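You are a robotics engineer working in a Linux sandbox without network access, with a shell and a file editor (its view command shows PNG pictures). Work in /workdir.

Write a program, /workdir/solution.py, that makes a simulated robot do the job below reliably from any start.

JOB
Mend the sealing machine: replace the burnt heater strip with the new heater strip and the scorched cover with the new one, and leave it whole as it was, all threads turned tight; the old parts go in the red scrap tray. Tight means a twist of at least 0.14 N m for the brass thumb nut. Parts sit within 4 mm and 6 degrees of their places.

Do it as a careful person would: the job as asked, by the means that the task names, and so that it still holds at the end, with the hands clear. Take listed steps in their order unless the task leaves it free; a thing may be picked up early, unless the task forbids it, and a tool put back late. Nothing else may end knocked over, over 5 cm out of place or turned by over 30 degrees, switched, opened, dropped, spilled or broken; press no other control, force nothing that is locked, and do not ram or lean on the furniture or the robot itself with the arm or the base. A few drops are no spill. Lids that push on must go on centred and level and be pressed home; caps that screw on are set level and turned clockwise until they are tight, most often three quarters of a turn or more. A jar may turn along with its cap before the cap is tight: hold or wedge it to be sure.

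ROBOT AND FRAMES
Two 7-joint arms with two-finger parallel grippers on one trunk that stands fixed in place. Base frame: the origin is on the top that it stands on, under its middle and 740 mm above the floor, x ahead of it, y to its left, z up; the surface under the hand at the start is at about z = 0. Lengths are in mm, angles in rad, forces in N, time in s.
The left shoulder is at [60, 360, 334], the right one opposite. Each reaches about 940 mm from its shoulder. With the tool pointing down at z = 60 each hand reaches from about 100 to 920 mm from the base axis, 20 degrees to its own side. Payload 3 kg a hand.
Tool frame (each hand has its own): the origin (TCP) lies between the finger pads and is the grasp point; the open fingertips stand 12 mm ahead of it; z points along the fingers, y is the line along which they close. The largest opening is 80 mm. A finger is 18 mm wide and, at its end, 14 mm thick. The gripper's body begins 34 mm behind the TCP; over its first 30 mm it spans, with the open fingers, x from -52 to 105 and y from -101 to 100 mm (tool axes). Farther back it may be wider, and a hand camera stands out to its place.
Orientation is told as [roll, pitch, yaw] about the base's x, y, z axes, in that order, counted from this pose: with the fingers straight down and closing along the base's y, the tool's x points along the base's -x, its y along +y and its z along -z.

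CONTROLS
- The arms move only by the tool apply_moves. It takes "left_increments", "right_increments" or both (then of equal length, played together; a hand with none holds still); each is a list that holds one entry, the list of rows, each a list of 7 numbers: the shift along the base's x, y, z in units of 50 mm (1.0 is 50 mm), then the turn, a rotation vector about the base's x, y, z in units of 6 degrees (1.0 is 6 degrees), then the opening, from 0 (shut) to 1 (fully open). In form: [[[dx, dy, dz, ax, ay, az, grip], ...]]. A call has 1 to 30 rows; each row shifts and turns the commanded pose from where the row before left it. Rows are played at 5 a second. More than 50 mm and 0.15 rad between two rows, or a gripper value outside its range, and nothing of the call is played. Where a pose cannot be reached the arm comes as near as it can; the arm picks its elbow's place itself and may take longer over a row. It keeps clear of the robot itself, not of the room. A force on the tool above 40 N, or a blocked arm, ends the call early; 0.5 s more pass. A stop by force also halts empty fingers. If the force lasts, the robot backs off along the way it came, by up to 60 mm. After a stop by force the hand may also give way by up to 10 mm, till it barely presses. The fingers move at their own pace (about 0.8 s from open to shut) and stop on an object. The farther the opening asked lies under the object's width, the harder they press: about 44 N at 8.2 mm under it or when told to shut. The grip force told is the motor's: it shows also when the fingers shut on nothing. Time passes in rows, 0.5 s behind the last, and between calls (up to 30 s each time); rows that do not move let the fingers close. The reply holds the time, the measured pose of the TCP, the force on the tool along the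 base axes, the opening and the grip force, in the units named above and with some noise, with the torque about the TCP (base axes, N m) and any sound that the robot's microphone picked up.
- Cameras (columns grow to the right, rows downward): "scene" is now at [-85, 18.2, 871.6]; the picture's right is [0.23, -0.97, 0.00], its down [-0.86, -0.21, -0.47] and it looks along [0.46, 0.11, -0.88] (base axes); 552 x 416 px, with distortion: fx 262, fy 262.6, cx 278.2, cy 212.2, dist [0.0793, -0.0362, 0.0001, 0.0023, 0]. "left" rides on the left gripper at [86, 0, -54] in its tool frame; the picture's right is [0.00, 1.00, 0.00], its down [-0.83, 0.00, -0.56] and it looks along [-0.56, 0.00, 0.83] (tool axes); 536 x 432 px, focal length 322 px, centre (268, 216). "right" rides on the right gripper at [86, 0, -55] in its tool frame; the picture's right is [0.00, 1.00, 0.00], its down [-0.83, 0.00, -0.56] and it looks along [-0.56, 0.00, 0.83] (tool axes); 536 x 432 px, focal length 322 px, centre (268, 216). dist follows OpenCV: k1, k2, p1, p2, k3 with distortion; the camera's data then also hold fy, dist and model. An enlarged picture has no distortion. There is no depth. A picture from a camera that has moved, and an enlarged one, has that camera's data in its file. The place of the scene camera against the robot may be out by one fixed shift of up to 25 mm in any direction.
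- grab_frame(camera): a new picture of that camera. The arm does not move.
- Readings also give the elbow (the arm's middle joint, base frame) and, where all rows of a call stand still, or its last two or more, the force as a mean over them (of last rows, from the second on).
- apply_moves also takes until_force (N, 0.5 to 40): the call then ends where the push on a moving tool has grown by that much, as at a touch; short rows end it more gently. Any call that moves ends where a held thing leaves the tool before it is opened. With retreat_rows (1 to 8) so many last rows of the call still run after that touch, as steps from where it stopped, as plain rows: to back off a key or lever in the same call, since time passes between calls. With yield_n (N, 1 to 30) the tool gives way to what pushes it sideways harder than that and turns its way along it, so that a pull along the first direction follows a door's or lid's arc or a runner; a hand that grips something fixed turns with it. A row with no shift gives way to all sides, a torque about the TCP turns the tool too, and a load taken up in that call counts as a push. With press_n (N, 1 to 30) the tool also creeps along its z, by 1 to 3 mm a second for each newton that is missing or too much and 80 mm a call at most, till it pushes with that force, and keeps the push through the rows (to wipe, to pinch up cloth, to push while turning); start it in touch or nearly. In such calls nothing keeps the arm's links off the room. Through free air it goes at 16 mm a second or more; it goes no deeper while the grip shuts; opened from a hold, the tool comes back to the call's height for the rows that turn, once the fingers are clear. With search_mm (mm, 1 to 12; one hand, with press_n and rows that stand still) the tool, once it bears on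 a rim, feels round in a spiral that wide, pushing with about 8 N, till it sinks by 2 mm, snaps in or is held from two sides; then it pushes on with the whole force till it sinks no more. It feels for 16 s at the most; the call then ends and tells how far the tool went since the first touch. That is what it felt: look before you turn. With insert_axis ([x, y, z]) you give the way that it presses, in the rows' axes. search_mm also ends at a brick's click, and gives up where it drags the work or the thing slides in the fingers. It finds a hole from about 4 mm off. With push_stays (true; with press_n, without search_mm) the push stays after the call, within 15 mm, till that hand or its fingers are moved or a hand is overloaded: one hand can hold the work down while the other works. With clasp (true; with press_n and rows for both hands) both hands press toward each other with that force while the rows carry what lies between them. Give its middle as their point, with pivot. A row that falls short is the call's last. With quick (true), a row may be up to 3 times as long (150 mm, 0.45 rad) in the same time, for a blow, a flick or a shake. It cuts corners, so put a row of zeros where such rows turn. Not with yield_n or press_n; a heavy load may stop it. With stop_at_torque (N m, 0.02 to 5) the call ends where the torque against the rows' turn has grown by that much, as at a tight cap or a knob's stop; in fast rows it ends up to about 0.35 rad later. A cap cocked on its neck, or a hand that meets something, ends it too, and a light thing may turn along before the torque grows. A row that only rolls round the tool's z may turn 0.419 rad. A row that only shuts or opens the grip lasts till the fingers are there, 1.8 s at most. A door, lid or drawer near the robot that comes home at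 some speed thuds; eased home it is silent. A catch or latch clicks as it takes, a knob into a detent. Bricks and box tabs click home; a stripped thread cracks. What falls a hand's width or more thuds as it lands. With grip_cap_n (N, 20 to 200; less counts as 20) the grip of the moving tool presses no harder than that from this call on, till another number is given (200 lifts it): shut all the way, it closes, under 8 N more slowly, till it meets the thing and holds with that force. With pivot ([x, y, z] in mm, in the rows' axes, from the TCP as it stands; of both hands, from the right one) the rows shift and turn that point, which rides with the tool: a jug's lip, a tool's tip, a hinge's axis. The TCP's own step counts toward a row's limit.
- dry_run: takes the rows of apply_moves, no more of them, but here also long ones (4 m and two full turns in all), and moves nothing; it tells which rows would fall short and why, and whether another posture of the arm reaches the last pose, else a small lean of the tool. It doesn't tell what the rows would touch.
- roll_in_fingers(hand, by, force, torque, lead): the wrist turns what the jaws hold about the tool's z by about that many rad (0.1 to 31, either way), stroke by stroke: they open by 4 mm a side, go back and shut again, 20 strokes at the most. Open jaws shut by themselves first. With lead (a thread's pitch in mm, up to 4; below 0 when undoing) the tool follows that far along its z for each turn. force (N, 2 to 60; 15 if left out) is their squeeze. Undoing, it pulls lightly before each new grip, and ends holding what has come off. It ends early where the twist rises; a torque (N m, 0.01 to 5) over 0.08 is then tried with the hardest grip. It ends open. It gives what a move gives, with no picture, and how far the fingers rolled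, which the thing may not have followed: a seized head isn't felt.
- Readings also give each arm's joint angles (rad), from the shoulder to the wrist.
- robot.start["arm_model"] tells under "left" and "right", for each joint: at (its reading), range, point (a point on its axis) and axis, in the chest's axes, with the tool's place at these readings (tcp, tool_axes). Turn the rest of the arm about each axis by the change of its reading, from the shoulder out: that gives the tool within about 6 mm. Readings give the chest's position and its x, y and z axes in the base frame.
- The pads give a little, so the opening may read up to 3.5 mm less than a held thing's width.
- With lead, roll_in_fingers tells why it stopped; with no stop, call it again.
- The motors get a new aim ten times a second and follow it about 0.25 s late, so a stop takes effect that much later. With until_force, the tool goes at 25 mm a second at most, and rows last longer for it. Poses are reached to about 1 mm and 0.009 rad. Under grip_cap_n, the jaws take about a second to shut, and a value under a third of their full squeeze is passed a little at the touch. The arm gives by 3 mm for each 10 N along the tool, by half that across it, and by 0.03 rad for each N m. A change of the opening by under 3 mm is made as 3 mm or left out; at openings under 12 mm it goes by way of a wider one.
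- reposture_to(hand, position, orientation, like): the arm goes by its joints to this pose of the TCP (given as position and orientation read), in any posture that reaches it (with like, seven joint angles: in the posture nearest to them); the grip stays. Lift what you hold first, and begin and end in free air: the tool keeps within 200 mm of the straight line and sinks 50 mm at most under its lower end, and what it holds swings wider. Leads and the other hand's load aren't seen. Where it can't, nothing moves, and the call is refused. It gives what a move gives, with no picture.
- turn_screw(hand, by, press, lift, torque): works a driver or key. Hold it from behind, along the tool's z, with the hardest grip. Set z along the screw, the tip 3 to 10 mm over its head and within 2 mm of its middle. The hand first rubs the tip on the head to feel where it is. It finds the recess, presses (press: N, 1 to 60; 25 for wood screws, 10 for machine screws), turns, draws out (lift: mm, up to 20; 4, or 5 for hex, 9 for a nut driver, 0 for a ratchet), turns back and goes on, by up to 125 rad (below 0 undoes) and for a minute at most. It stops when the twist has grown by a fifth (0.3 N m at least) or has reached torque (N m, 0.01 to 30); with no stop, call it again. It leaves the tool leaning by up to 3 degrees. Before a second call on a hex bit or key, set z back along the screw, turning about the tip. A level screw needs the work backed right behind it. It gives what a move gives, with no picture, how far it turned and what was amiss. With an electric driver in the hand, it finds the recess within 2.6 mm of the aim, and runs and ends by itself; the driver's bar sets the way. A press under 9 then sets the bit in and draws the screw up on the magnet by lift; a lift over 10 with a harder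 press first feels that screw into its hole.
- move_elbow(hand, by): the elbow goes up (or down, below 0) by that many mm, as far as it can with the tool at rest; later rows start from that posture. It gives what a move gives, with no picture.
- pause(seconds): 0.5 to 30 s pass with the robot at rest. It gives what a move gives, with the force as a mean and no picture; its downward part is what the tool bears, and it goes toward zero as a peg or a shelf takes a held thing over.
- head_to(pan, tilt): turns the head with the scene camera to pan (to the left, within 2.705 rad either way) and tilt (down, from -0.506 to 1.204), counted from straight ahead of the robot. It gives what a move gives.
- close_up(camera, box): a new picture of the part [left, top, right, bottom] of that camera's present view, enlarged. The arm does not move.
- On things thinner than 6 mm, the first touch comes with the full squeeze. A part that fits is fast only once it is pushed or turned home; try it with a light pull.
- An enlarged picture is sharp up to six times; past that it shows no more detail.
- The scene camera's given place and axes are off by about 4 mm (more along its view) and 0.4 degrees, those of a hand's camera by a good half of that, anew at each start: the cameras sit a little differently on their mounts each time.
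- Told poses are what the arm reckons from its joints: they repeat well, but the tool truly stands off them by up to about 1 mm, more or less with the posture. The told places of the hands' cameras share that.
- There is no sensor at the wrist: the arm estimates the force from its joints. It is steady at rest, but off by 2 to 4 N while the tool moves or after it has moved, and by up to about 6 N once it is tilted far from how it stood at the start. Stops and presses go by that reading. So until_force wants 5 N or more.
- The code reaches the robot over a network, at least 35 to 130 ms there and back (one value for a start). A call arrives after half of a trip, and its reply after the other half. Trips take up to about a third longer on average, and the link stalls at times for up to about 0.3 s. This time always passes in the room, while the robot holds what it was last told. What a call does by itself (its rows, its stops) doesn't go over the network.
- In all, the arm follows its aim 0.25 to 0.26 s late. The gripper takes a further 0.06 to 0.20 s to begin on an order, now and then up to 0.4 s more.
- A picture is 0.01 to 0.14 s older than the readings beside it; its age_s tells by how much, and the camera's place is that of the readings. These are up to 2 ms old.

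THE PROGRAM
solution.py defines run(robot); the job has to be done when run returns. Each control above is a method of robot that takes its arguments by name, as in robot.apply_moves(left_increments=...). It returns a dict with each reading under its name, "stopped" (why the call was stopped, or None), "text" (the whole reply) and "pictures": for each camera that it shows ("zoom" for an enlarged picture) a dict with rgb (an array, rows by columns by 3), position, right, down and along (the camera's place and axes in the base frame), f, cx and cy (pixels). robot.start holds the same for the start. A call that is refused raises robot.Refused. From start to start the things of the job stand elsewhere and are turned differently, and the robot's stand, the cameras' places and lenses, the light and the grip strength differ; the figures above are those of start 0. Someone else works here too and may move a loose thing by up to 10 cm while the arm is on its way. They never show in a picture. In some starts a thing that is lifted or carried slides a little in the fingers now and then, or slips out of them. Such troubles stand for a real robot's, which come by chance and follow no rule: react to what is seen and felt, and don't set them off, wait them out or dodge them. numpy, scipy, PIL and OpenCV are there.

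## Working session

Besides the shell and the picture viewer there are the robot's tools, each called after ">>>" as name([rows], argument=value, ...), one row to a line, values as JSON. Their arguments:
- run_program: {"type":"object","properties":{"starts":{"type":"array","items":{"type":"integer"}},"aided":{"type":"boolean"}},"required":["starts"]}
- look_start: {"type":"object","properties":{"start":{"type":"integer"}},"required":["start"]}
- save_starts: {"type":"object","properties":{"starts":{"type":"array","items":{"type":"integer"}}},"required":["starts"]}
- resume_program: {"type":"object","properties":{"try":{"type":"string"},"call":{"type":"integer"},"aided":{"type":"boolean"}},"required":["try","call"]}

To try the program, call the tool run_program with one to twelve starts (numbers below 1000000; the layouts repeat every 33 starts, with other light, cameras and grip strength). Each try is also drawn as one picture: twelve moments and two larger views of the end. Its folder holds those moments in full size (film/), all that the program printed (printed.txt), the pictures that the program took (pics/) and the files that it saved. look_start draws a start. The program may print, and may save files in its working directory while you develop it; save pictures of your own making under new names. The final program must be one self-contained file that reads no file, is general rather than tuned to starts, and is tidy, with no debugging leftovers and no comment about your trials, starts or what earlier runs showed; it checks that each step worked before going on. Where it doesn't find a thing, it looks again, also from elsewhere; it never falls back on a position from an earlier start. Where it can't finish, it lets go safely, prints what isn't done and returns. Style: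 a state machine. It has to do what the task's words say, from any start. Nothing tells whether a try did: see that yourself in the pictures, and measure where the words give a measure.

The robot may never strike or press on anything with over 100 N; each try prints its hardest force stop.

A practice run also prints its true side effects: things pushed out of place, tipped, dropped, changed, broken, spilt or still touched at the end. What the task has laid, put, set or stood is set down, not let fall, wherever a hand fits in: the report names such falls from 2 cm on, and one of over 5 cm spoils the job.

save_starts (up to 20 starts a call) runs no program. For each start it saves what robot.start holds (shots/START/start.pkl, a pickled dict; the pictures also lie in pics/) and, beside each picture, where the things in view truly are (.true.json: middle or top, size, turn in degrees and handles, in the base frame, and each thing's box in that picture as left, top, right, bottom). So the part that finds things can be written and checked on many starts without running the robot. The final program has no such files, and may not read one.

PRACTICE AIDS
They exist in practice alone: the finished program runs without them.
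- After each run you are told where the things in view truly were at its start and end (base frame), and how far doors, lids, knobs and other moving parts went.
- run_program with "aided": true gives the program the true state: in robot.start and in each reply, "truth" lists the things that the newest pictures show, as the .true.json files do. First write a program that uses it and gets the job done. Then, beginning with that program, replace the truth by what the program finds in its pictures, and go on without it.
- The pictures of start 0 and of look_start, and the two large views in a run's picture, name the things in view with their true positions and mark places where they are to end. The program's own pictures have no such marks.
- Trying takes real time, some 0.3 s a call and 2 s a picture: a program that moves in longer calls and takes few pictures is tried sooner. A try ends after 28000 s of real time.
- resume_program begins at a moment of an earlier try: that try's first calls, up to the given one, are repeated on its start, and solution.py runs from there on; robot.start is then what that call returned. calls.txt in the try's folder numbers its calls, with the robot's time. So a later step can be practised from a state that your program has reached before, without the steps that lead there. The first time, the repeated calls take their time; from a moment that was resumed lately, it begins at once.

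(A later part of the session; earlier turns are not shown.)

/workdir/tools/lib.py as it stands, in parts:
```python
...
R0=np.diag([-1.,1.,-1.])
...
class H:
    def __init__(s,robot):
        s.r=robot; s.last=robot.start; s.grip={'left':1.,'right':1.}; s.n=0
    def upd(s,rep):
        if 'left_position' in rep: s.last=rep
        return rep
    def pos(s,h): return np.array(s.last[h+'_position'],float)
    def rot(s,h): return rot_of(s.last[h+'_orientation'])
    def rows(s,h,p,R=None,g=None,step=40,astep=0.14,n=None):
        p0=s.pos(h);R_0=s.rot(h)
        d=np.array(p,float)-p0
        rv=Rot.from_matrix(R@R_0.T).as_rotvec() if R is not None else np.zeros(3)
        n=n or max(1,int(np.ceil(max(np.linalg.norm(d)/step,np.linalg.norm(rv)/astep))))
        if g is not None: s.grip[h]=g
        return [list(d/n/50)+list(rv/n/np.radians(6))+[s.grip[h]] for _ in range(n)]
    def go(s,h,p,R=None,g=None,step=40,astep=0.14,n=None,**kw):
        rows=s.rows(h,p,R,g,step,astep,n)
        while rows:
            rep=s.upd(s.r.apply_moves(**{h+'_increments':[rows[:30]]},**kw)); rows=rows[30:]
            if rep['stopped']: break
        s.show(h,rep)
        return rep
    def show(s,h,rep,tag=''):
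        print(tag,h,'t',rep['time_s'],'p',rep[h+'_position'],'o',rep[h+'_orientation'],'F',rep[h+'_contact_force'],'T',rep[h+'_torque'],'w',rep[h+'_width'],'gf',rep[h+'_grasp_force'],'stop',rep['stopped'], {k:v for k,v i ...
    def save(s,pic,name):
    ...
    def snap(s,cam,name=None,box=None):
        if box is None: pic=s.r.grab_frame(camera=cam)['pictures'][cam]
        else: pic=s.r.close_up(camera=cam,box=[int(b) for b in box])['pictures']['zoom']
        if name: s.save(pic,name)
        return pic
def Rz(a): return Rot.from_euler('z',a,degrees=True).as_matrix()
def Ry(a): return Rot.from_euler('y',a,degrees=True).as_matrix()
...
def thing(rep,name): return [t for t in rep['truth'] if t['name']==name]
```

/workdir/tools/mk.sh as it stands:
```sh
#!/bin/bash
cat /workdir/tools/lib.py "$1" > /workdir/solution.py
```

View /workdir/runs/004_start0/film.png

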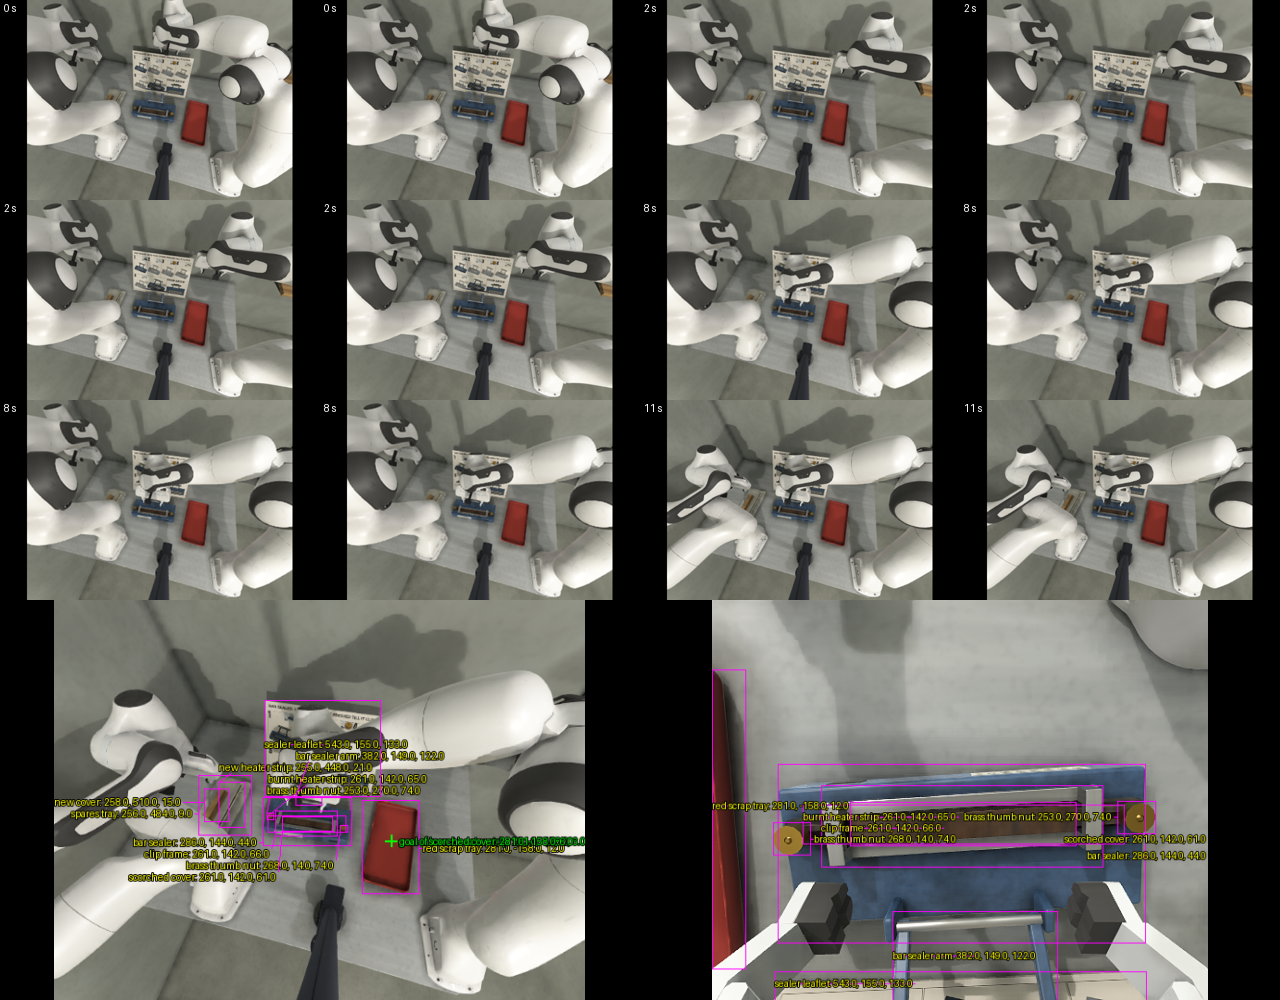

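View /workdir/runs/004_start0/s_leaf.png

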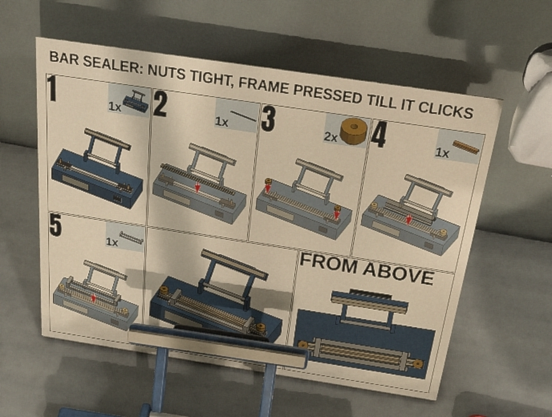

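View /workdir/runs/004_start0/s_seal.png

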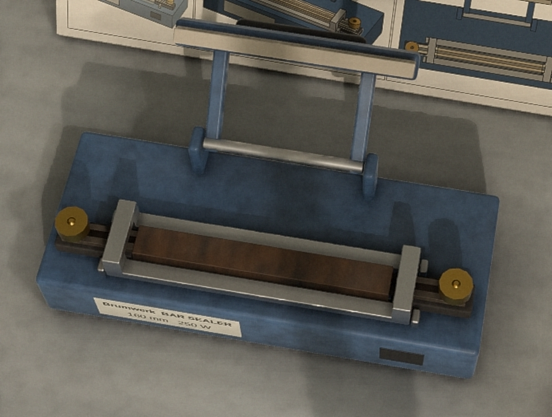

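View /workdir/runs/004_start0/r2.png

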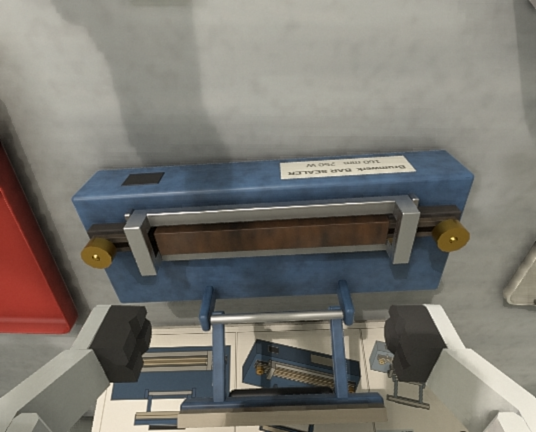

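View /workdir/runs/004_start0/l1.png

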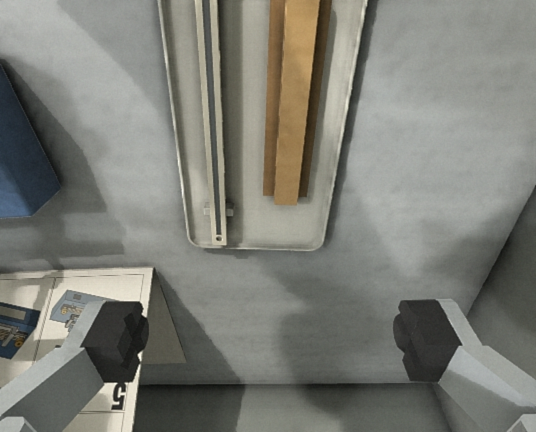

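```bash
cd /workdir; cat >> tools/lib.py <<'E'
CAM=np.array([86.,0,-54]); ALONG=np.array([-0.5626,0,0.8267])
def proj(pic,P):
    d=np.atleast_2d(P)-np.asarray(pic['position'])
    z=d@np.asarray(pic['along']); x=d@np.asarray(pic['right'])/z; y=d@np.asarray(pic['down'])/z
    return np.stack([pic['cx']+pic['f']*x,pic['cy']+pic.get('fy',pic['f'])*y],-1)
def aim(target,R,dist):
    return np.array(target,float)-R@ALONG*dist-R@CAM
def zoomat(h,cam,pic,P,mm,name):
    u,v=proj(pic,P)[0]; d=(np.array(P)-pic['position'])@pic['along']; r=max(mm/d*pic['f'],45)
    u=np.clip(u,r,536-r); v=np.clip(v,r*.806,432-r*.806)
    return h.snap(cam,name,[u-r,v-r*.806,u+r,v+r*.806])
E
cat > tools/e2.py <<'E'
def run(robot):
    h=H(robot)
    h.go('right',[450,-150,330])
    h.snap('scene','leafA',[222,162,278,204])
    h.go('right',[260,0,300])
    E=[266,45,65]
    views=[('front',Ry(-15)@R0,170),('top',Ry(34)@R0,200),('side',Rz(90)@Ry(-20)@R0,190),('diag',Rz(45)@Ry(-20)@R0,190)]
    for n,R,d in views:
        h.go('right',aim(E,R,d)+[0,0,50],R)
        h.go('right',aim(E,R,d),R)
        p=h.snap('right',n)
        zoomat(h,'right',p,[267,35,65],45,n+'_z')
        h.go('right',aim(E,R,d)+[0,0,80],R)
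    h.go('right',[300,-100,300],R0)
    R=Ry(20)@R0
    h.go('left',[330,480,300],R)
    h.go('left',aim([270,480,20],R,260),R)
    p=h.snap('left','sp')
    zoomat(h,'left',p,[370,445,20],45,'sp_z1')
    zoomat(h,'left',p,[330,505,20],45,'sp_z2')
    zoomat(h,'left',p,[255,470,20],70,'sp_z3')
    R=Rz(-60)@Ry(-10)@R0
    h.go('left',[330,530,300],R)
    h.go('left',aim([340,480,20],R,200),R)
    p=h.snap('left','sq')
    zoomat(h,'left',p,[370,445,20],45,'sq_z1')
    zoomat(h,'left',p,[330,505,20],45,'sq_z2')
E
tools/mk.sh tools/e2.py
cat > tools/mont.py <<'E'
import sys,cv2,numpy as np
out=sys.argv[1]; nc=int(sys.argv[2]); sc=float(sys.argv[3]); ims=[]
for f in sys.argv[4:]:
    im=cv2.imread(f); im=cv2.resize(im,None,fx=sc,fy=sc,interpolation=cv2.INTER_AREA if sc<1 else cv2.INTER_CUBIC)
    cv2.putText(im,f.split('/')[-1][:-4],(4,14),0,0.45,(0,255,255),1); ims.append(im)
H=max(i.shape[0] for i in ims);W=max(i.shape[1] for i in ims)
nr=-(-len(ims)//nc); M=np.zeros((nr*H,nc*W,3),np.uint8)
for k,i in enumerate(ims): M[k//nc*H:k//nc*H+i.shape[0],k%nc*W:k%nc*W+i.shape[1]]=i
cv2.imwrite(out,M)
E
```

```text
(no output)
```

>>> run_program(starts=[0])

```text
start 0: the program ran to its end; ended at 32 s after 35 calls; force stops 0; side effects: none; picture: runs/005_start0/film.png
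truly, at the start (base frame, mm): bar sealer middle [286.0, 144.0, 44.0], turned -87.0 degrees; new heater strip middle [255.0, 448.0, 21.0], turned -3.0 degrees; new cover middle [258.0, 510.0, 15.0], turned -3.0 degrees; clip frame middle [261.0, 142.0, 66.0], turned -87.0 degrees; brass thumb nut middle [253.0, 270.0, 74.0], turned -87.0 degrees; brass thumb nut middle [268.0, 14.0, 74.0], turned -87.0 degrees; burnt heater strip middle [261.0, 142.0, 65.0], turned -87.0 degrees; scorched cover middle [261.0, 142.0, 61.0], turned -87.0 degrees; red scrap tray top [281.0, -158.0, 6.0], turned -92.0 degrees; sealer leaflet middle [543.0, 155.0, 133.0], turned -87.0 degrees; bar sealer arm middle [382.0, 149.0, 122.0], turned to 135.0 degrees (shut 0.0, open 135.0); spares tray middle [256.0, 484.0, 9.0], turned -93.0 degrees
truly, at the end (base frame, mm): bar sealer middle [286.0, 144.0, 44.0], turned -87.0 degrees; new heater strip middle [255.0, 448.0, 21.0], turned -3.0 degrees; new cover middle [258.0, 510.0, 15.0], turned -3.0 degrees; clip frame middle [261.0, 142.0, 66.0], turned -87.0 degrees; brass thumb nut middle [253.0, 270.0, 74.0], turned -87.0 degrees; brass thumb nut middle [268.0, 14.0, 74.0], turned -87.0 degrees; burnt heater strip middle [261.0, 142.0, 65.0], turned -87.0 degrees; scorched cover middle [261.0, 142.0, 61.0], turned -87.0 degrees; red scrap tray top [281.0, -158.0, 6.0], turned -92.0 degrees; spares tray middle [256.0, 484.0, 9.0], turned -93.0 degrees; red scrap tray middle [281.0, -158.0, 12.0], turned -92.0 degrees; bar sealer arm middle [382.0, 149.0, 122.0], turned to 135.0 degrees (shut 0.0, open 135.0); sealer leaflet middle [543.0, 155.0, 133.0], turned -87.0 degrees
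truly, parts that move: bar sealer arm turns from 0 (shut) to 135 (open) degrees: 135 at the start, 135 to 135 on the way, 135 at the end
 0.591, -0.003] F [1.8, -0.5, 0.1] T [0.12, 0.13, 0.24] w 79.9 gf 0.0 stop None {"right joints allow a turn about the tool's z of": [1.396, -4.363]}
 right t 13.3 p [305.8, 45.4, 252.3] o [0.0, 0.588, -0.004] F [1.7, 0.6, -0.2] T [0.15, 0.11, 0.04] w 79.9 gf 0.2 stop None {"right joints allow a turn about the tool's z of": [1.396, -4.363]}
 right t 16.5 p [265.6, -10.3, 204.5] o [-0.009, -0.347, 1.578] F [-2.1, 0.1, 0.0] T [0.07, -0.13, 0.06] w 79.9 gf 0.0 stop None {"right joints allow a turn about the tool's z of": [3.491, -3.84]}
 right t 17.4 p [266.1, -10.3, 154.5] o [0.004, -0.351, 1.562] F [-1.3, 1.6, -1.6] T [-0.18, -0.05, 0.08] w 79.9 gf 0.0 stop None {"right joints allow a turn about the tool's z of": [3.491, -2.269]}
 right t 18.9 p [265.9, -10.0, 234.6] o [0.0, -0.342, 1.573] F [0.8, 0.7, -1.7] T [0.1, 0.22, 0.0] w 79.9 gf 0.1 stop None {"right joints allow a turn about the tool's z of": [3.491, -3.84]}
 right t 20.6 p [227.3, 6.2, 204.5] o [-0.005, -0.354, 0.789] F [-0.5, 1.4, -2.2] T [0.01, -0.05, -0.03] w 79.9 gf 0.1 stop None {"right joints allow a turn about the tool's z of": [2.443, -4.538]}
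 right t 21.6 p [226.9, 6.3, 155.1] o [0.005, -0.347, 0.785] F [-2.5, 1.0, -2.3] T [0.08, -0.25, 0.0] w 79.9 gf 0.0 stop None {"right joints allow a turn about the tool's z of": [2.618, -4.712]}
 right t 22.7 p [227.0, 6.4, 234.3] o [0.002, -0.347, 0.78] F [-1.7, 2.6, -1.5] T [-0.19, -0.12, -0.14] w 79.9 gf 0.1 stop None {"right joints allow a turn about the tool's z of": [2.443, -4.887]}
 right t 24.8 p [299.9, -100.5, 300.0] o [0.002, -0.002, 0.004] F [-2.0, 2.1, -2.2] T [-0.11, -0.04, 0.0] w 79.9 gf 0.1 stop None {"right joints allow a turn about the tool's z of": [2.094, -5.411]}
 left t 26.0 p [329.1, 480.0, 300.7] o [0.005, 0.344, 0.0] F [0.1, -1.4, 1.6] T [-0.1, -0.21, 0.04] w 79.9 gf 0.1 stop None {"left joints allow a turn about the tool's z of": [4.363, -3.491]}
 left t 27.3 p [268.6, 480.1, 191.3] o [-0.002, 0.356, -0.002] F [-1.0, -2.0, 1.8] T [0.29, -0.31, 0.03] w 79.9 gf 0.1 stop None {"left joints allow a turn about the tool's z of": [4.189, -3.491]}
 left t 30.0 p [329.9, 529.4, 300.5] o [-0.005, -0.18, -1.052] F [-0.5, -0.5, -1.5] T [0.11, -0.13, -0.13] w 79.9 gf 0.1 stop None {"left joints allow a turn about the tool's z of": [2.967, -4.712]}
 left t 31.5 p [317.2, 519.2, 124.7] o [0.0, -0.175, -1.042] F [-1.2, 0.3, 1.0] T [0.06, -0.17, 0.12] w 79.9 gf 0.2 stop None {"left joints allow a turn about the tool's z of": [2.443, -4.189]}
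```

```bash
cd /workdir/runs/005_start0; python3 ../../tools/mont.py /workdir/pics/m.png 2 1 front_z.png top_z.png side_z.png diag_z.png; python3 ../../tools/mont.py /workdir/pics/m2.png 3 1 sp.png sp_z1.png sp_z2.png sp_z3.png sq_z1.png sq_z2.png
```

```text
(no output)
```

View /workdir/pics/m.png

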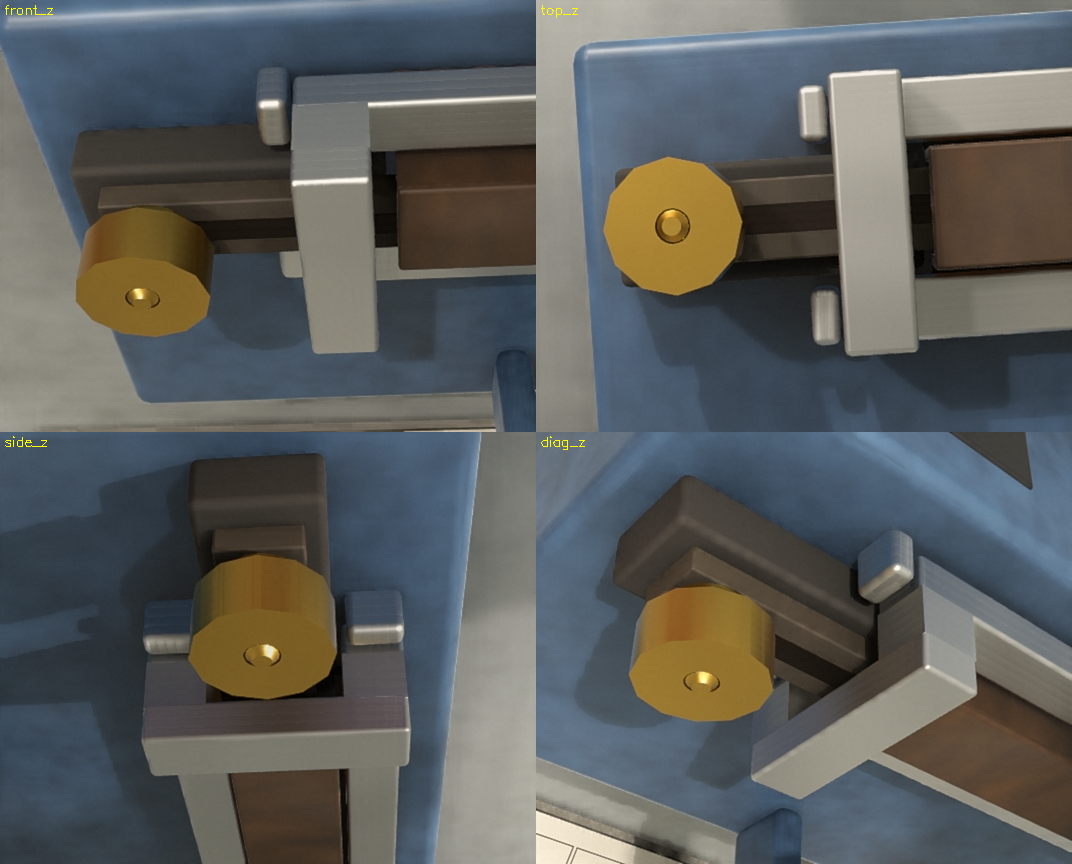

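View /workdir/pics/m2.png

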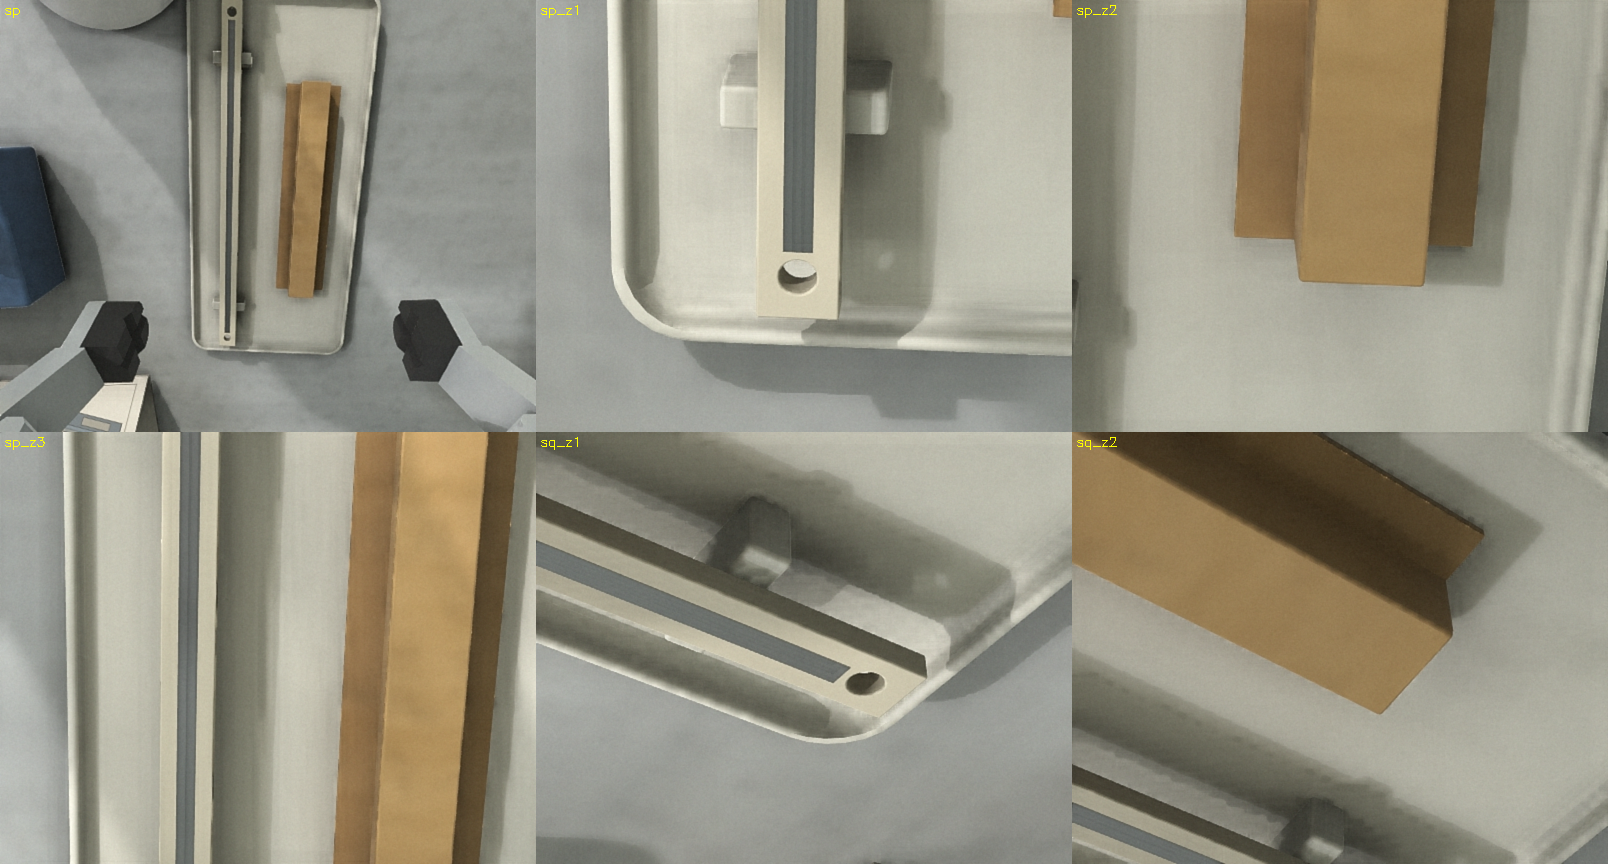

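```bash
cd /workdir; cat > tools/meas.py <<'E'
import json,numpy as np,cv2
def load(n):
    p=json.load(open(n+'.json')); p={k:(np.array(v) if isinstance(v,list) else v) for k,v in p.items()}; p['rgb']=cv2.imread(n+'.png')[:,:,::-1].copy(); return p
def ray(p,u,v):
    d=p['along']+p['right']*(u-p['cx'])/p['f']+p['down']*(v-p['cy'])/p.get('fy',p['f']); return d/np.linalg.norm(d)
def bp(p,u,v,z):
    d=ray(p,u,v); return p['position']+d*(z-p['position'][2])/d[2]
def tri(obs):
    A=np.zeros((3,3));b=np.zeros(3)
    for p,u,v in obs:
        d=ray(p,u,v);M=np.eye(3)-np.outer(d,d);A+=M;b+=M@p['position']
    return np.linalg.solve(A,b)
E
cd runs/005_start0; cat top_z.json; echo; cat top.json; echo; PYTHONPATH=/workdir/tools python3 - <<'E'
from meas import *
np.set_printoptions(precision=2,suppress=True)
t=load('top_z');f=load('front_z');s=load('side_z');d=load('diag_z')
print('stud top',tri([(t,672-536,226),(f,142,299),(s,263,657-432),(d,702-536,683-432)]))
print('nut d',np.linalg.norm(bp(t,605-536,231,81)-bp(t,742-536,221,81)))
print('nut hole',np.linalg.norm(bp(t,654-536,226,81)-bp(t,690-536,226,81)))
print('stud top d',np.linalg.norm(bp(t,663-536,226,82)-bp(t,681-536,226,82)))
print('bridge',bp(t,830-536,73,78),bp(t,900-536,70,78),bp(t,845-536,355,78),bp(t,918-536,351,78))
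print('cover',bp(t,932-536,147,70),bp(t,937-536,269,70))
p=load('sp_z1')
print('strip w',np.linalg.norm(bp(p,757-536,316,23)-bp(p,839-536,318,23)),'hole',np.linalg.norm(bp(p,777-536,275,23)-bp(p,817-536,277,23)),'band',np.linalg.norm(bp(p,783-536,251,23)-bp(p,813-536,252,23)))
print(bp(p,797-536,276,23),bp(p,798-536,317,23),bp(p,798-536,252,23))
p=load('sp_z2')
print('hat',np.linalg.norm(bp(p,1300-1072,281,24)-bp(p,1424-1072,286,24)),'fl',np.linalg.norm(bp(p,1234-1072,236,7)-bp(p,1473-1072,246,7)))
E
cd /workdir; cat >> tools/lib.py <<'E'
import sys
_log=open('log.txt','w')
_print=print
def print(*a):
    _print(*a,file=_log); _log.flush()
def tr(h,name):
    rep=h.r.grab_frame(camera='scene')
    for t in thing(rep,name): print('  truth',name,t['centre'],t['yaw'],t['tilt'],t['foot_top_z'])
E
sed -i "s/if k not in s.r.start and k!='truth'/if k not in s.r.start and k!='truth' and 'joints allow' not in k/" tools/lib.py
cat > tools/e3.py <<'E'
def run(robot):
    h=H(robot)
    C=np.array([261,142.,0]); R=Rz(93)@R0
    h.go('right',[450,50,330])
    h.go('right',[261,142,220],R,g=0.8)
    h.snap('right','a0')
    h.go('right',[261,142,90],R)
    h.snap('right','a1')
    h.go('right',[261,142,55],R,step=3,until_force=6)
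    h.show('right',h.upd(robot.pause(seconds=0.5)))
    z=h.pos('right')[2]
    h.go('right',[261,142,z+1.5],R)
    h.go('right',[261,142,z+1.5],R,g=0,n=5)
    h.snap('right','a2')
    for i in range(8):
        rep=h.go('right',[261,142,z+1.5+2*(i+1)],R,n=2); print(rep['text'][rep['text'].find('head pan'):])
    h.snap('right','a3')
    tr(h,'clip frame');tr(h,'bar sealer')
    h.go('right',[261,142,130],R,step=10)
    h.snap('right','a4')
    h.snap('scene','a5',[210,180,320,263])
    tr(h,'clip frame');tr(h,'scorched cover')
E
tools/mk.sh tools/e3.py
```

```text
{"position": [264.2, 45.6, 264.9], "right": [0.0039, 1.0, 0.0012], "down": [1.0, -0.0039, 0.0074], "along": [0.0074, 0.0012, -1.0], "f": 1187.1, "cx": 332.6, "cy": 210.5, "age_s": 0.02}
{"position": [264.3, 45.6, 264.8], "right": [0.0039, 1.0, 0.0011], "down": [1.0, -0.0039, 0.0067], "along": [0.0067, 0.0011, -1.0], "f": 321.5, "cx": 268.0, "cy": 216.0, "age_s": 0.049}Traceback (most recent call last):
  File "<stdin>", line 1, in <module>
  File "/workdir/tools/meas.py", line 1, in <module>
    import json,numpy as np,cv2
ModuleNotFoundError: No module named 'cv2'
```

>>> run_program(starts=[0], aided=true)

```text
start 0: the program ran to its end; ended at 22 s after 26 calls; force stops 1, the hardest at 40 N; side effects: cover frame is still touched; picture: runs/006_start0/film.png
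truly, at the start (base frame, mm): bar sealer middle [286.0, 144.0, 44.0], turned -87.0 degrees; new heater strip middle [255.0, 448.0, 21.0], turned -3.0 degrees; new cover middle [258.0, 510.0, 15.0], turned -3.0 degrees; clip frame middle [261.0, 142.0, 66.0], turned -87.0 degrees; brass thumb nut middle [253.0, 270.0, 74.0], turned -87.0 degrees; brass thumb nut middle [268.0, 14.0, 74.0], turned -87.0 degrees; burnt heater strip middle [261.0, 142.0, 65.0], turned -87.0 degrees; scorched cover middle [261.0, 142.0, 61.0], turned -87.0 degrees; red scrap tray top [281.0, -158.0, 6.0], turned -92.0 degrees; sealer leaflet middle [543.0, 155.0, 133.0], turned -87.0 degrees; bar sealer arm middle [382.0, 149.0, 122.0], turned to 135.0 degrees (shut 0.0, open 135.0); spares tray middle [256.0, 484.0, 9.0], turned -93.0 degrees
truly, at the end (base frame, mm): bar sealer middle [286.0, 143.0, 44.0], turned -86.0 degrees; new heater strip middle [255.0, 448.0, 21.0], turned -3.0 degrees; new cover middle [258.0, 510.0, 15.0], turned -3.0 degrees; clip frame middle [261.0, 141.0, 129.0], turned -86.0 degrees; brass thumb nut middle [253.0, 270.0, 74.0], turned -86.0 degrees; brass thumb nut middle [269.0, 14.0, 74.0], turned -86.0 degrees; burnt heater strip middle [261.0, 142.0, 65.0], turned -86.0 degrees; scorched cover middle [261.0, 142.0, 61.0], turned -86.0 degrees; red scrap tray top [281.0, -158.0, 6.0], turned -92.0 degrees; bar sealer arm middle [383.0, 149.0, 122.0], turned to 135.0 degrees (shut 0.0, open 135.0); sealer leaflet middle [543.0, 155.0, 133.0], turned -87.0 degrees; red scrap tray middle [281.0, -158.0, 12.0], turned -92.0 degrees; spares tray middle [256.0, 484.0, 9.0], turned -93.0 degrees
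truly, parts that move: bar sealer arm turns from 0 (shut) to 135 (open) degrees: 135 at the start, 135 to 135 on the way, 135 at the end
```

```bash
cd /workdir; echo $PYTHONPATH; cat runs/006_start0/log.txt; cd runs/006_start0;  python3 ../../tools/mont.py /workdir/pics/m.png 3 0.9 a0.png a1.png a2.png a3.png a4.png a5.png; cd ../005_start0; PYTHONPATH=/workdir/tools:$PYTHONPATH python3 - <<'E'
from meas import *
np.set_printoptions(precision=2,suppress=True)
t=load('top_z');f=load('front_z');s=load('side_z');d=load('diag_z')
print('stud top',tri([(t,672-536,226),(f,142,299),(s,263,657-432),(d,702-536,683-432)]))
print('nut d',np.linalg.norm(bp(t,605-536,231,81)-bp(t,742-536,221,81)))
print('nut hole',np.linalg.norm(bp(t,654-536,226,81)-bp(t,690-536,226,81)))
print('stud top d',np.linalg.norm(bp(t,663-536,226,82)-bp(t,681-536,226,82)))
print('bridge',bp(t,830-536,73,78),bp(t,900-536,70,78),bp(t,845-536,355,78),bp(t,918-536,351,78))
print('cover',bp(t,932-536,147,70),bp(t,937-536,269,70))
p=load('sp_z1')
print('strip w',np.linalg.norm(bp(p,757-536,316,23)-bp(p,839-536,318,23)),'hole',np.linalg.norm(bp(p,777-536,275,23)-bp(p,817-536,277,23)),'band',np.linalg.norm(bp(p,783-536,251,23)-bp(p,813-536,252,23)))
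print(bp(p,797-536,276,23),bp(p,798-536,317,23),bp(p,798-536,252,23))
p=load('sp_z2')
print('hat',np.linalg.norm(bp(p,1300-1072,281,24)-bp(p,1424-1072,286,24)),'fl',np.linalg.norm(bp(p,1234-1072,236,7)-bp(p,1473-1072,246,7)))
E
```

```text
 right t 1.6 p [449.5, 49.4, 329.2] o [0.002, -0.003, -0.002] F [-0.3, 1.0, -0.1] T [0.05, -0.04, 0.15] w 79.9 gf 0.0 stop None {}
 right t 4.5 p [261.3, 142.1, 220.5] o [-0.005, 0.002, 1.63] F [-0.1, 0.1, -0.4] T [0.2, -0.12, 0.1] w 64.1 gf 0.2 stop None {}
 right t 6.0 p [261.0, 142.4, 89.6] o [0.002, 0.002, 1.622] F [-1.6, -1.1, -0.6] T [0.13, -0.11, 0.21] w 64.1 gf 0.1 stop None {}
 right t 8.6 p [261.4, 142.5, 64.3] o [0.002, 0.0, 1.622] F [-1.2, 2.7, -0.2] T [-0.21, -0.09, 0.05] w 64.1 gf 0.1 stop stopped in row 11 (right hand): the force on the tool passed its limit at 40 N (the readings are from after the stop); the commanded pose is now the measured one {'stops so far': '1, the hardest at 40 N', 'stopped in row 11 (right hand)': 'the force on the tool passed its limit at 40 N (the readings are from after the stop); the commanded pose is now the measured one'}
 right t 9.7 p [261.3, 142.4, 64.2] o [0.002, 0.0, 1.622] F [-1.1, 2.9, -0.4] T [-0.23, -0.09, 0.03] w 64.1 gf 0.1 stop None {'left_mean force': [-0.21, 0.3, 0.17], 'right_mean force': [-1.15, 2.73, -0.4], 'stops so far': '1, the hardest at 40 N'}
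 right t 10.4 p [261.2, 142.5, 65.7] o [0.002, 0.0, 1.622] F [-1.0, 2.9, 0.4] T [-0.26, -0.11, -0.01] w 64.1 gf 0.0 stop None {'stops so far': '1, the hardest at 40 N'}
 right t 12.4 p [260.6, 142.6, 65.6] o [0.002, 0.0, 1.623] F [-2.5, 4.9, 1.1] T [-0.32, -0.17, 0.02] w 45.4 gf 44.0 stop None {'stops so far': '1, the hardest at 40 N'}
 right t 13.4 p [260.7, 141.6, 67.9] o [-0.007, -0.004, 1.625] F [-3.0, 6.6, -1.8] T [-0.17, 0.03, -0.01] w 45.4 gf 43.6 stop None {'heard': 'pop', 'stops so far': '1, the hardest at 40 N'}
head pan, tilt: [0.237, 1.075]
heard: pop
stops so far: 1, the hardest at 40 N
 right t 14.4 p [262.2, 141.0, 69.2] o [0.0, 0.007, 1.627] F [-1.7, 1.0, -3.4] T [-0.01, -0.06, 0.06] w 45.4 gf 44.0 stop None {'stops so far': '1, the hardest at 40 N'}
head pan, tilt: [0.237, 1.075]
stops so far: 1, the hardest at 40 N
 right t 15.3 p [260.9, 142.4, 71.4] o [0.002, -0.002, 1.618] F [-1.3, 0.5, -1.7] T [0.04, -0.14, 0.01] w 45.4 gf 43.9 stop None {'stops so far': '1, the hardest at 40 N'}
head pan, tilt: [0.237, 1.075]
stops so far: 1, the hardest at 40 N
 right t 16.3 p [260.7, 142.1, 73.9] o [0.001, -0.002, 1.627] F [-0.9, 1.8, -0.3] T [-0.1, -0.03, 0.07] w 45.4 gf 44.1 stop None {'stops so far': '1, the hardest at 40 N'}
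head pan, tilt: [0.237, 1.075]
stops so far: 1, the hardest at 40 N
 right t 17.2 p [261.5, 142.2, 76.0] o [0.002, -0.001, 1.618] F [-1.9, 0.1, -0.6] T [0.09, -0.18, 0.06] w 45.4 gf 43.8 stop None {'stops so far': '1, the hardest at 40 N'}
head pan, tilt: [0.237, 1.075]
stops so far: 1, the hardest at 40 N
 right t 18.2 p [260.7, 142.2, 78.0] o [0.0, 0.007, 1.627] F [0.2, -0.8, -0.1] T [0.26, -0.02, 0.03] w 45.4 gf 43.6 stop None {'stops so far': '1, the hardest at 40 N'}
head pan, tilt: [0.237, 1.075]
stops so far: 1, the hardest at 40 N
 right t 19.2 p [261.1, 141.6, 79.4] o [-0.007, -0.004, 1.626] F [-1.8, -0.5, -1.7] T [0.12, -0.12, 0.03] w 45.4 gf 44.2 stop None {'stops so far': '1, the hardest at 40 N'}
head pan, tilt: [0.237, 1.075]
stops so far: 1, the hardest at 40 N
 right t 20.1 p [261.5, 141.9, 82.3] o [0.002, -0.002, 1.618] F [-1.3, -0.7, -1.1] T [0.17, -0.12, 0.14] w 45.4 gf 43.7 stop None {'stops so far': '1, the hardest at 40 N'}
head pan, tilt: [0.237, 1.075]
stops so far: 1, the hardest at 40 N
  truth clip frame [262.0, 142.0, 83.0] -87.0 0 [71.0, 95.0]
  truth bar sealer [286.0, 143.0, 44.0] -86.0 0 [0.0, 88.0]
 right t 21.9 p [261.0, 141.5, 128.7] o [0.0, 0.007, 1.626] F [-0.6, 0.1, -3.4] T [0.05, -0.13, 0.08] w 45.4 gf 43.8 stop None {'stops so far': '1, the hardest at 40 N'}
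  truth clip frame [261.0, 141.0, 129.0] -86.0 1 [116.0, 142.0]
  truth scorched cover [261.0, 142.0, 61.0] -86.0 0 [52.0, 70.0]
stud top [267.77  15.3   81.16]
nut d 21.27558750149933
nut hole 5.575325315934971
stud top d 2.772504078388655
bridge [243.93  39.84  78.  ] [243.5   50.85  78.  ] [288.34  42.02  78.  ] [287.76  53.52  78.  ]
cover [255.26  56.28  70.  ] [275.3   57.03  70.  ]
strip w 13.858037540208203 hole 6.717570960147924 band 5.016752898143716
[379.21 443.58  23.  ] [387.09 443.49  23.  ] [374.65 443.89  23.  ]
hat 20.746047885672105 fl 42.424067411615304
```

View /workdir/pics/m.png

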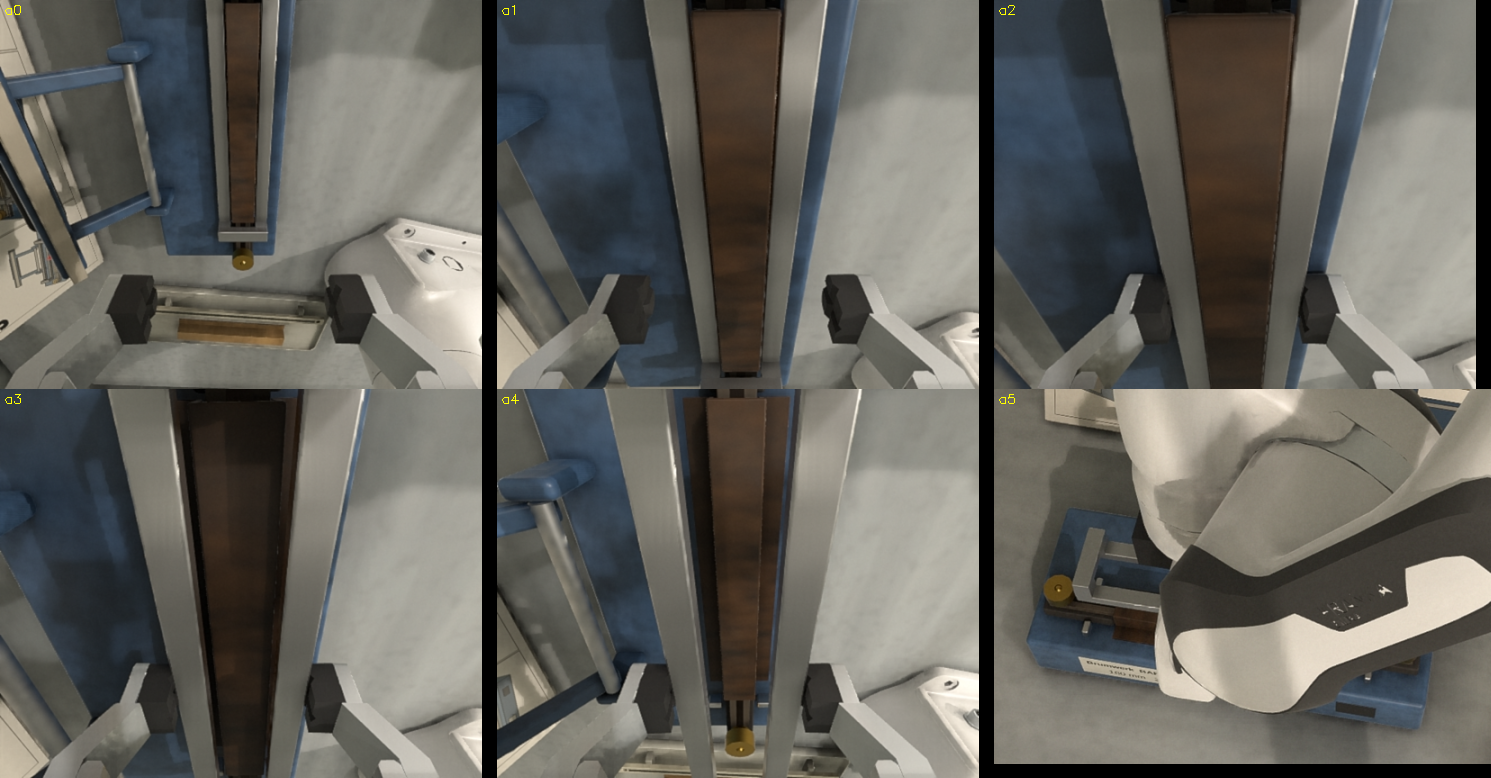

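```bash
cd /workdir; python3 - <<'E'
import re
s=open('tools/lib.py').read()
s=s.replace("s.r=robot; s.last=robot.start; s.grip={'left':1.,'right':1.}; s.n=0","s.r=robot; s.last=robot.start; s.grip={h:robot.start[h+'_width']/80 if robot.start[h+'_grasp_force']<5 else 0 for h in('left','right')}; s.n=0; s.cmd={h:(s.pos(h),s.rot(h)) for h in('left','right')}; s.grip={h:min(1,v) for h,v in s.grip.items()}")
s=s.replace("p0=s.pos(h);R_0=s.rot(h)","p0,R_0=s.cmd[h]; s.cmd[h]=(np.array(p,float),R if R is not None else R_0)")
s=s.replace("            if rep['stopped']: break","            if rep['stopped']: s.sync(h); break")
s=s.replace("    def show(","    def sync(s,h): s.cmd[h]=(s.pos(h),s.rot(h))\n    def show(")
s=s.replace("and 'joints allow' not in k","and 'joints allow' not in k and 'stops so' not in k and 'stopped in' not in k")
open('tools/lib.py','w').write(s)
E
cat > tools/e4.py <<'E'
def run(robot):
    h=H(robot); np.set_printoptions(precision=2,suppress=True,linewidth=200)
    h.show=lambda *a,**k:None
    def err(a,P,R,tag):
        print(tag,'e',h.pos(a)-P,'r(mrad)',Rot.from_matrix(h.rot(a)@R.T).as_rotvec()*1000,'F',h.last[a+'_contact_force'],h.last[a+'_joint angles'])
    a='right'
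    P=np.array([261,142.,130]); R=Rz(93)@R0
    h.go(a,[450,50,330]); h.go(a,P+[0,0,60],R); h.go(a,P,R); err(a,P,R,'arr')
    for i in range(3):
        h.upd(robot.pause(seconds=1)); err(a,P,R,'pause')
    for i in range(2):
        h.go(a,P,R); err(a,P,R,'zero')
    for i in list(range(1,7))+list(range(5,-4,-1)):
        h.go(a,P+[.3*i,0,0],R); err(a,P,R,'x%.1f'%(.3*i))
    for i in list(range(0,5))+list(range(3,-4,-1)):
        h.go(a,P,Rz(.1*i)@R); err(a,P,R,'yaw%.1f'%(1.745*i))
    for i in range(0,10):
        h.go(a,P-[0,0,2*i],R,n=2); err(a,P-[0,0,2*i],R,'z%.1f'%(2*i))
E
tools/mk.sh tools/e4.py
```

```text
(no output)
```

>>> run_program(starts=[0], aided=true)

```text
start 0: the program ran to its end; ended at 42 s after 45 calls; force stops 0; side effects: none; picture: runs/007_start0/film.png
truly, at the start (base frame, mm): bar sealer middle [286.0, 144.0, 44.0], turned -87.0 degrees; new heater strip middle [255.0, 448.0, 21.0], turned -3.0 degrees; new cover middle [258.0, 510.0, 15.0], turned -3.0 degrees; clip frame middle [261.0, 142.0, 66.0], turned -87.0 degrees; brass thumb nut middle [253.0, 270.0, 74.0], turned -87.0 degrees; brass thumb nut middle [268.0, 14.0, 74.0], turned -87.0 degrees; burnt heater strip middle [261.0, 142.0, 65.0], turned -87.0 degrees; scorched cover middle [261.0, 142.0, 61.0], turned -87.0 degrees; red scrap tray top [281.0, -158.0, 6.0], turned -92.0 degrees; sealer leaflet middle [543.0, 155.0, 133.0], turned -87.0 degrees; bar sealer arm middle [382.0, 149.0, 122.0], turned to 135.0 degrees (shut 0.0, open 135.0); spares tray middle [256.0, 484.0, 9.0], turned -93.0 degrees
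truly, at the end (base frame, mm): bar sealer middle [286.0, 144.0, 44.0], turned -87.0 degrees; new heater strip middle [255.0, 448.0, 21.0], turned -3.0 degrees; new cover middle [258.0, 510.0, 15.0], turned -3.0 degrees; clip frame middle [261.0, 142.0, 66.0], turned -87.0 degrees; brass thumb nut middle [253.0, 270.0, 74.0], turned -87.0 degrees; burnt heater strip middle [261.0, 142.0, 65.0], turned -87.0 degrees; scorched cover middle [261.0, 142.0, 61.0], turned -87.0 degrees; red scrap tray top [281.0, -158.0, 6.0], turned -92.0 degrees; bar sealer arm middle [382.0, 149.0, 122.0], turned to 135.0 degrees (shut 0.0, open 135.0); sealer leaflet middle [543.0, 155.0, 133.0], turned -87.0 degrees; red scrap tray middle [281.0, -158.0, 12.0], turned -92.0 degrees; spares tray middle [256.0, 484.0, 9.0], turned -93.0 degrees
truly, parts that move: bar sealer arm turns from 0 (shut) to 135 (open) degrees: 135 at the start, 135 to 135 on the way, 135 at the end
```

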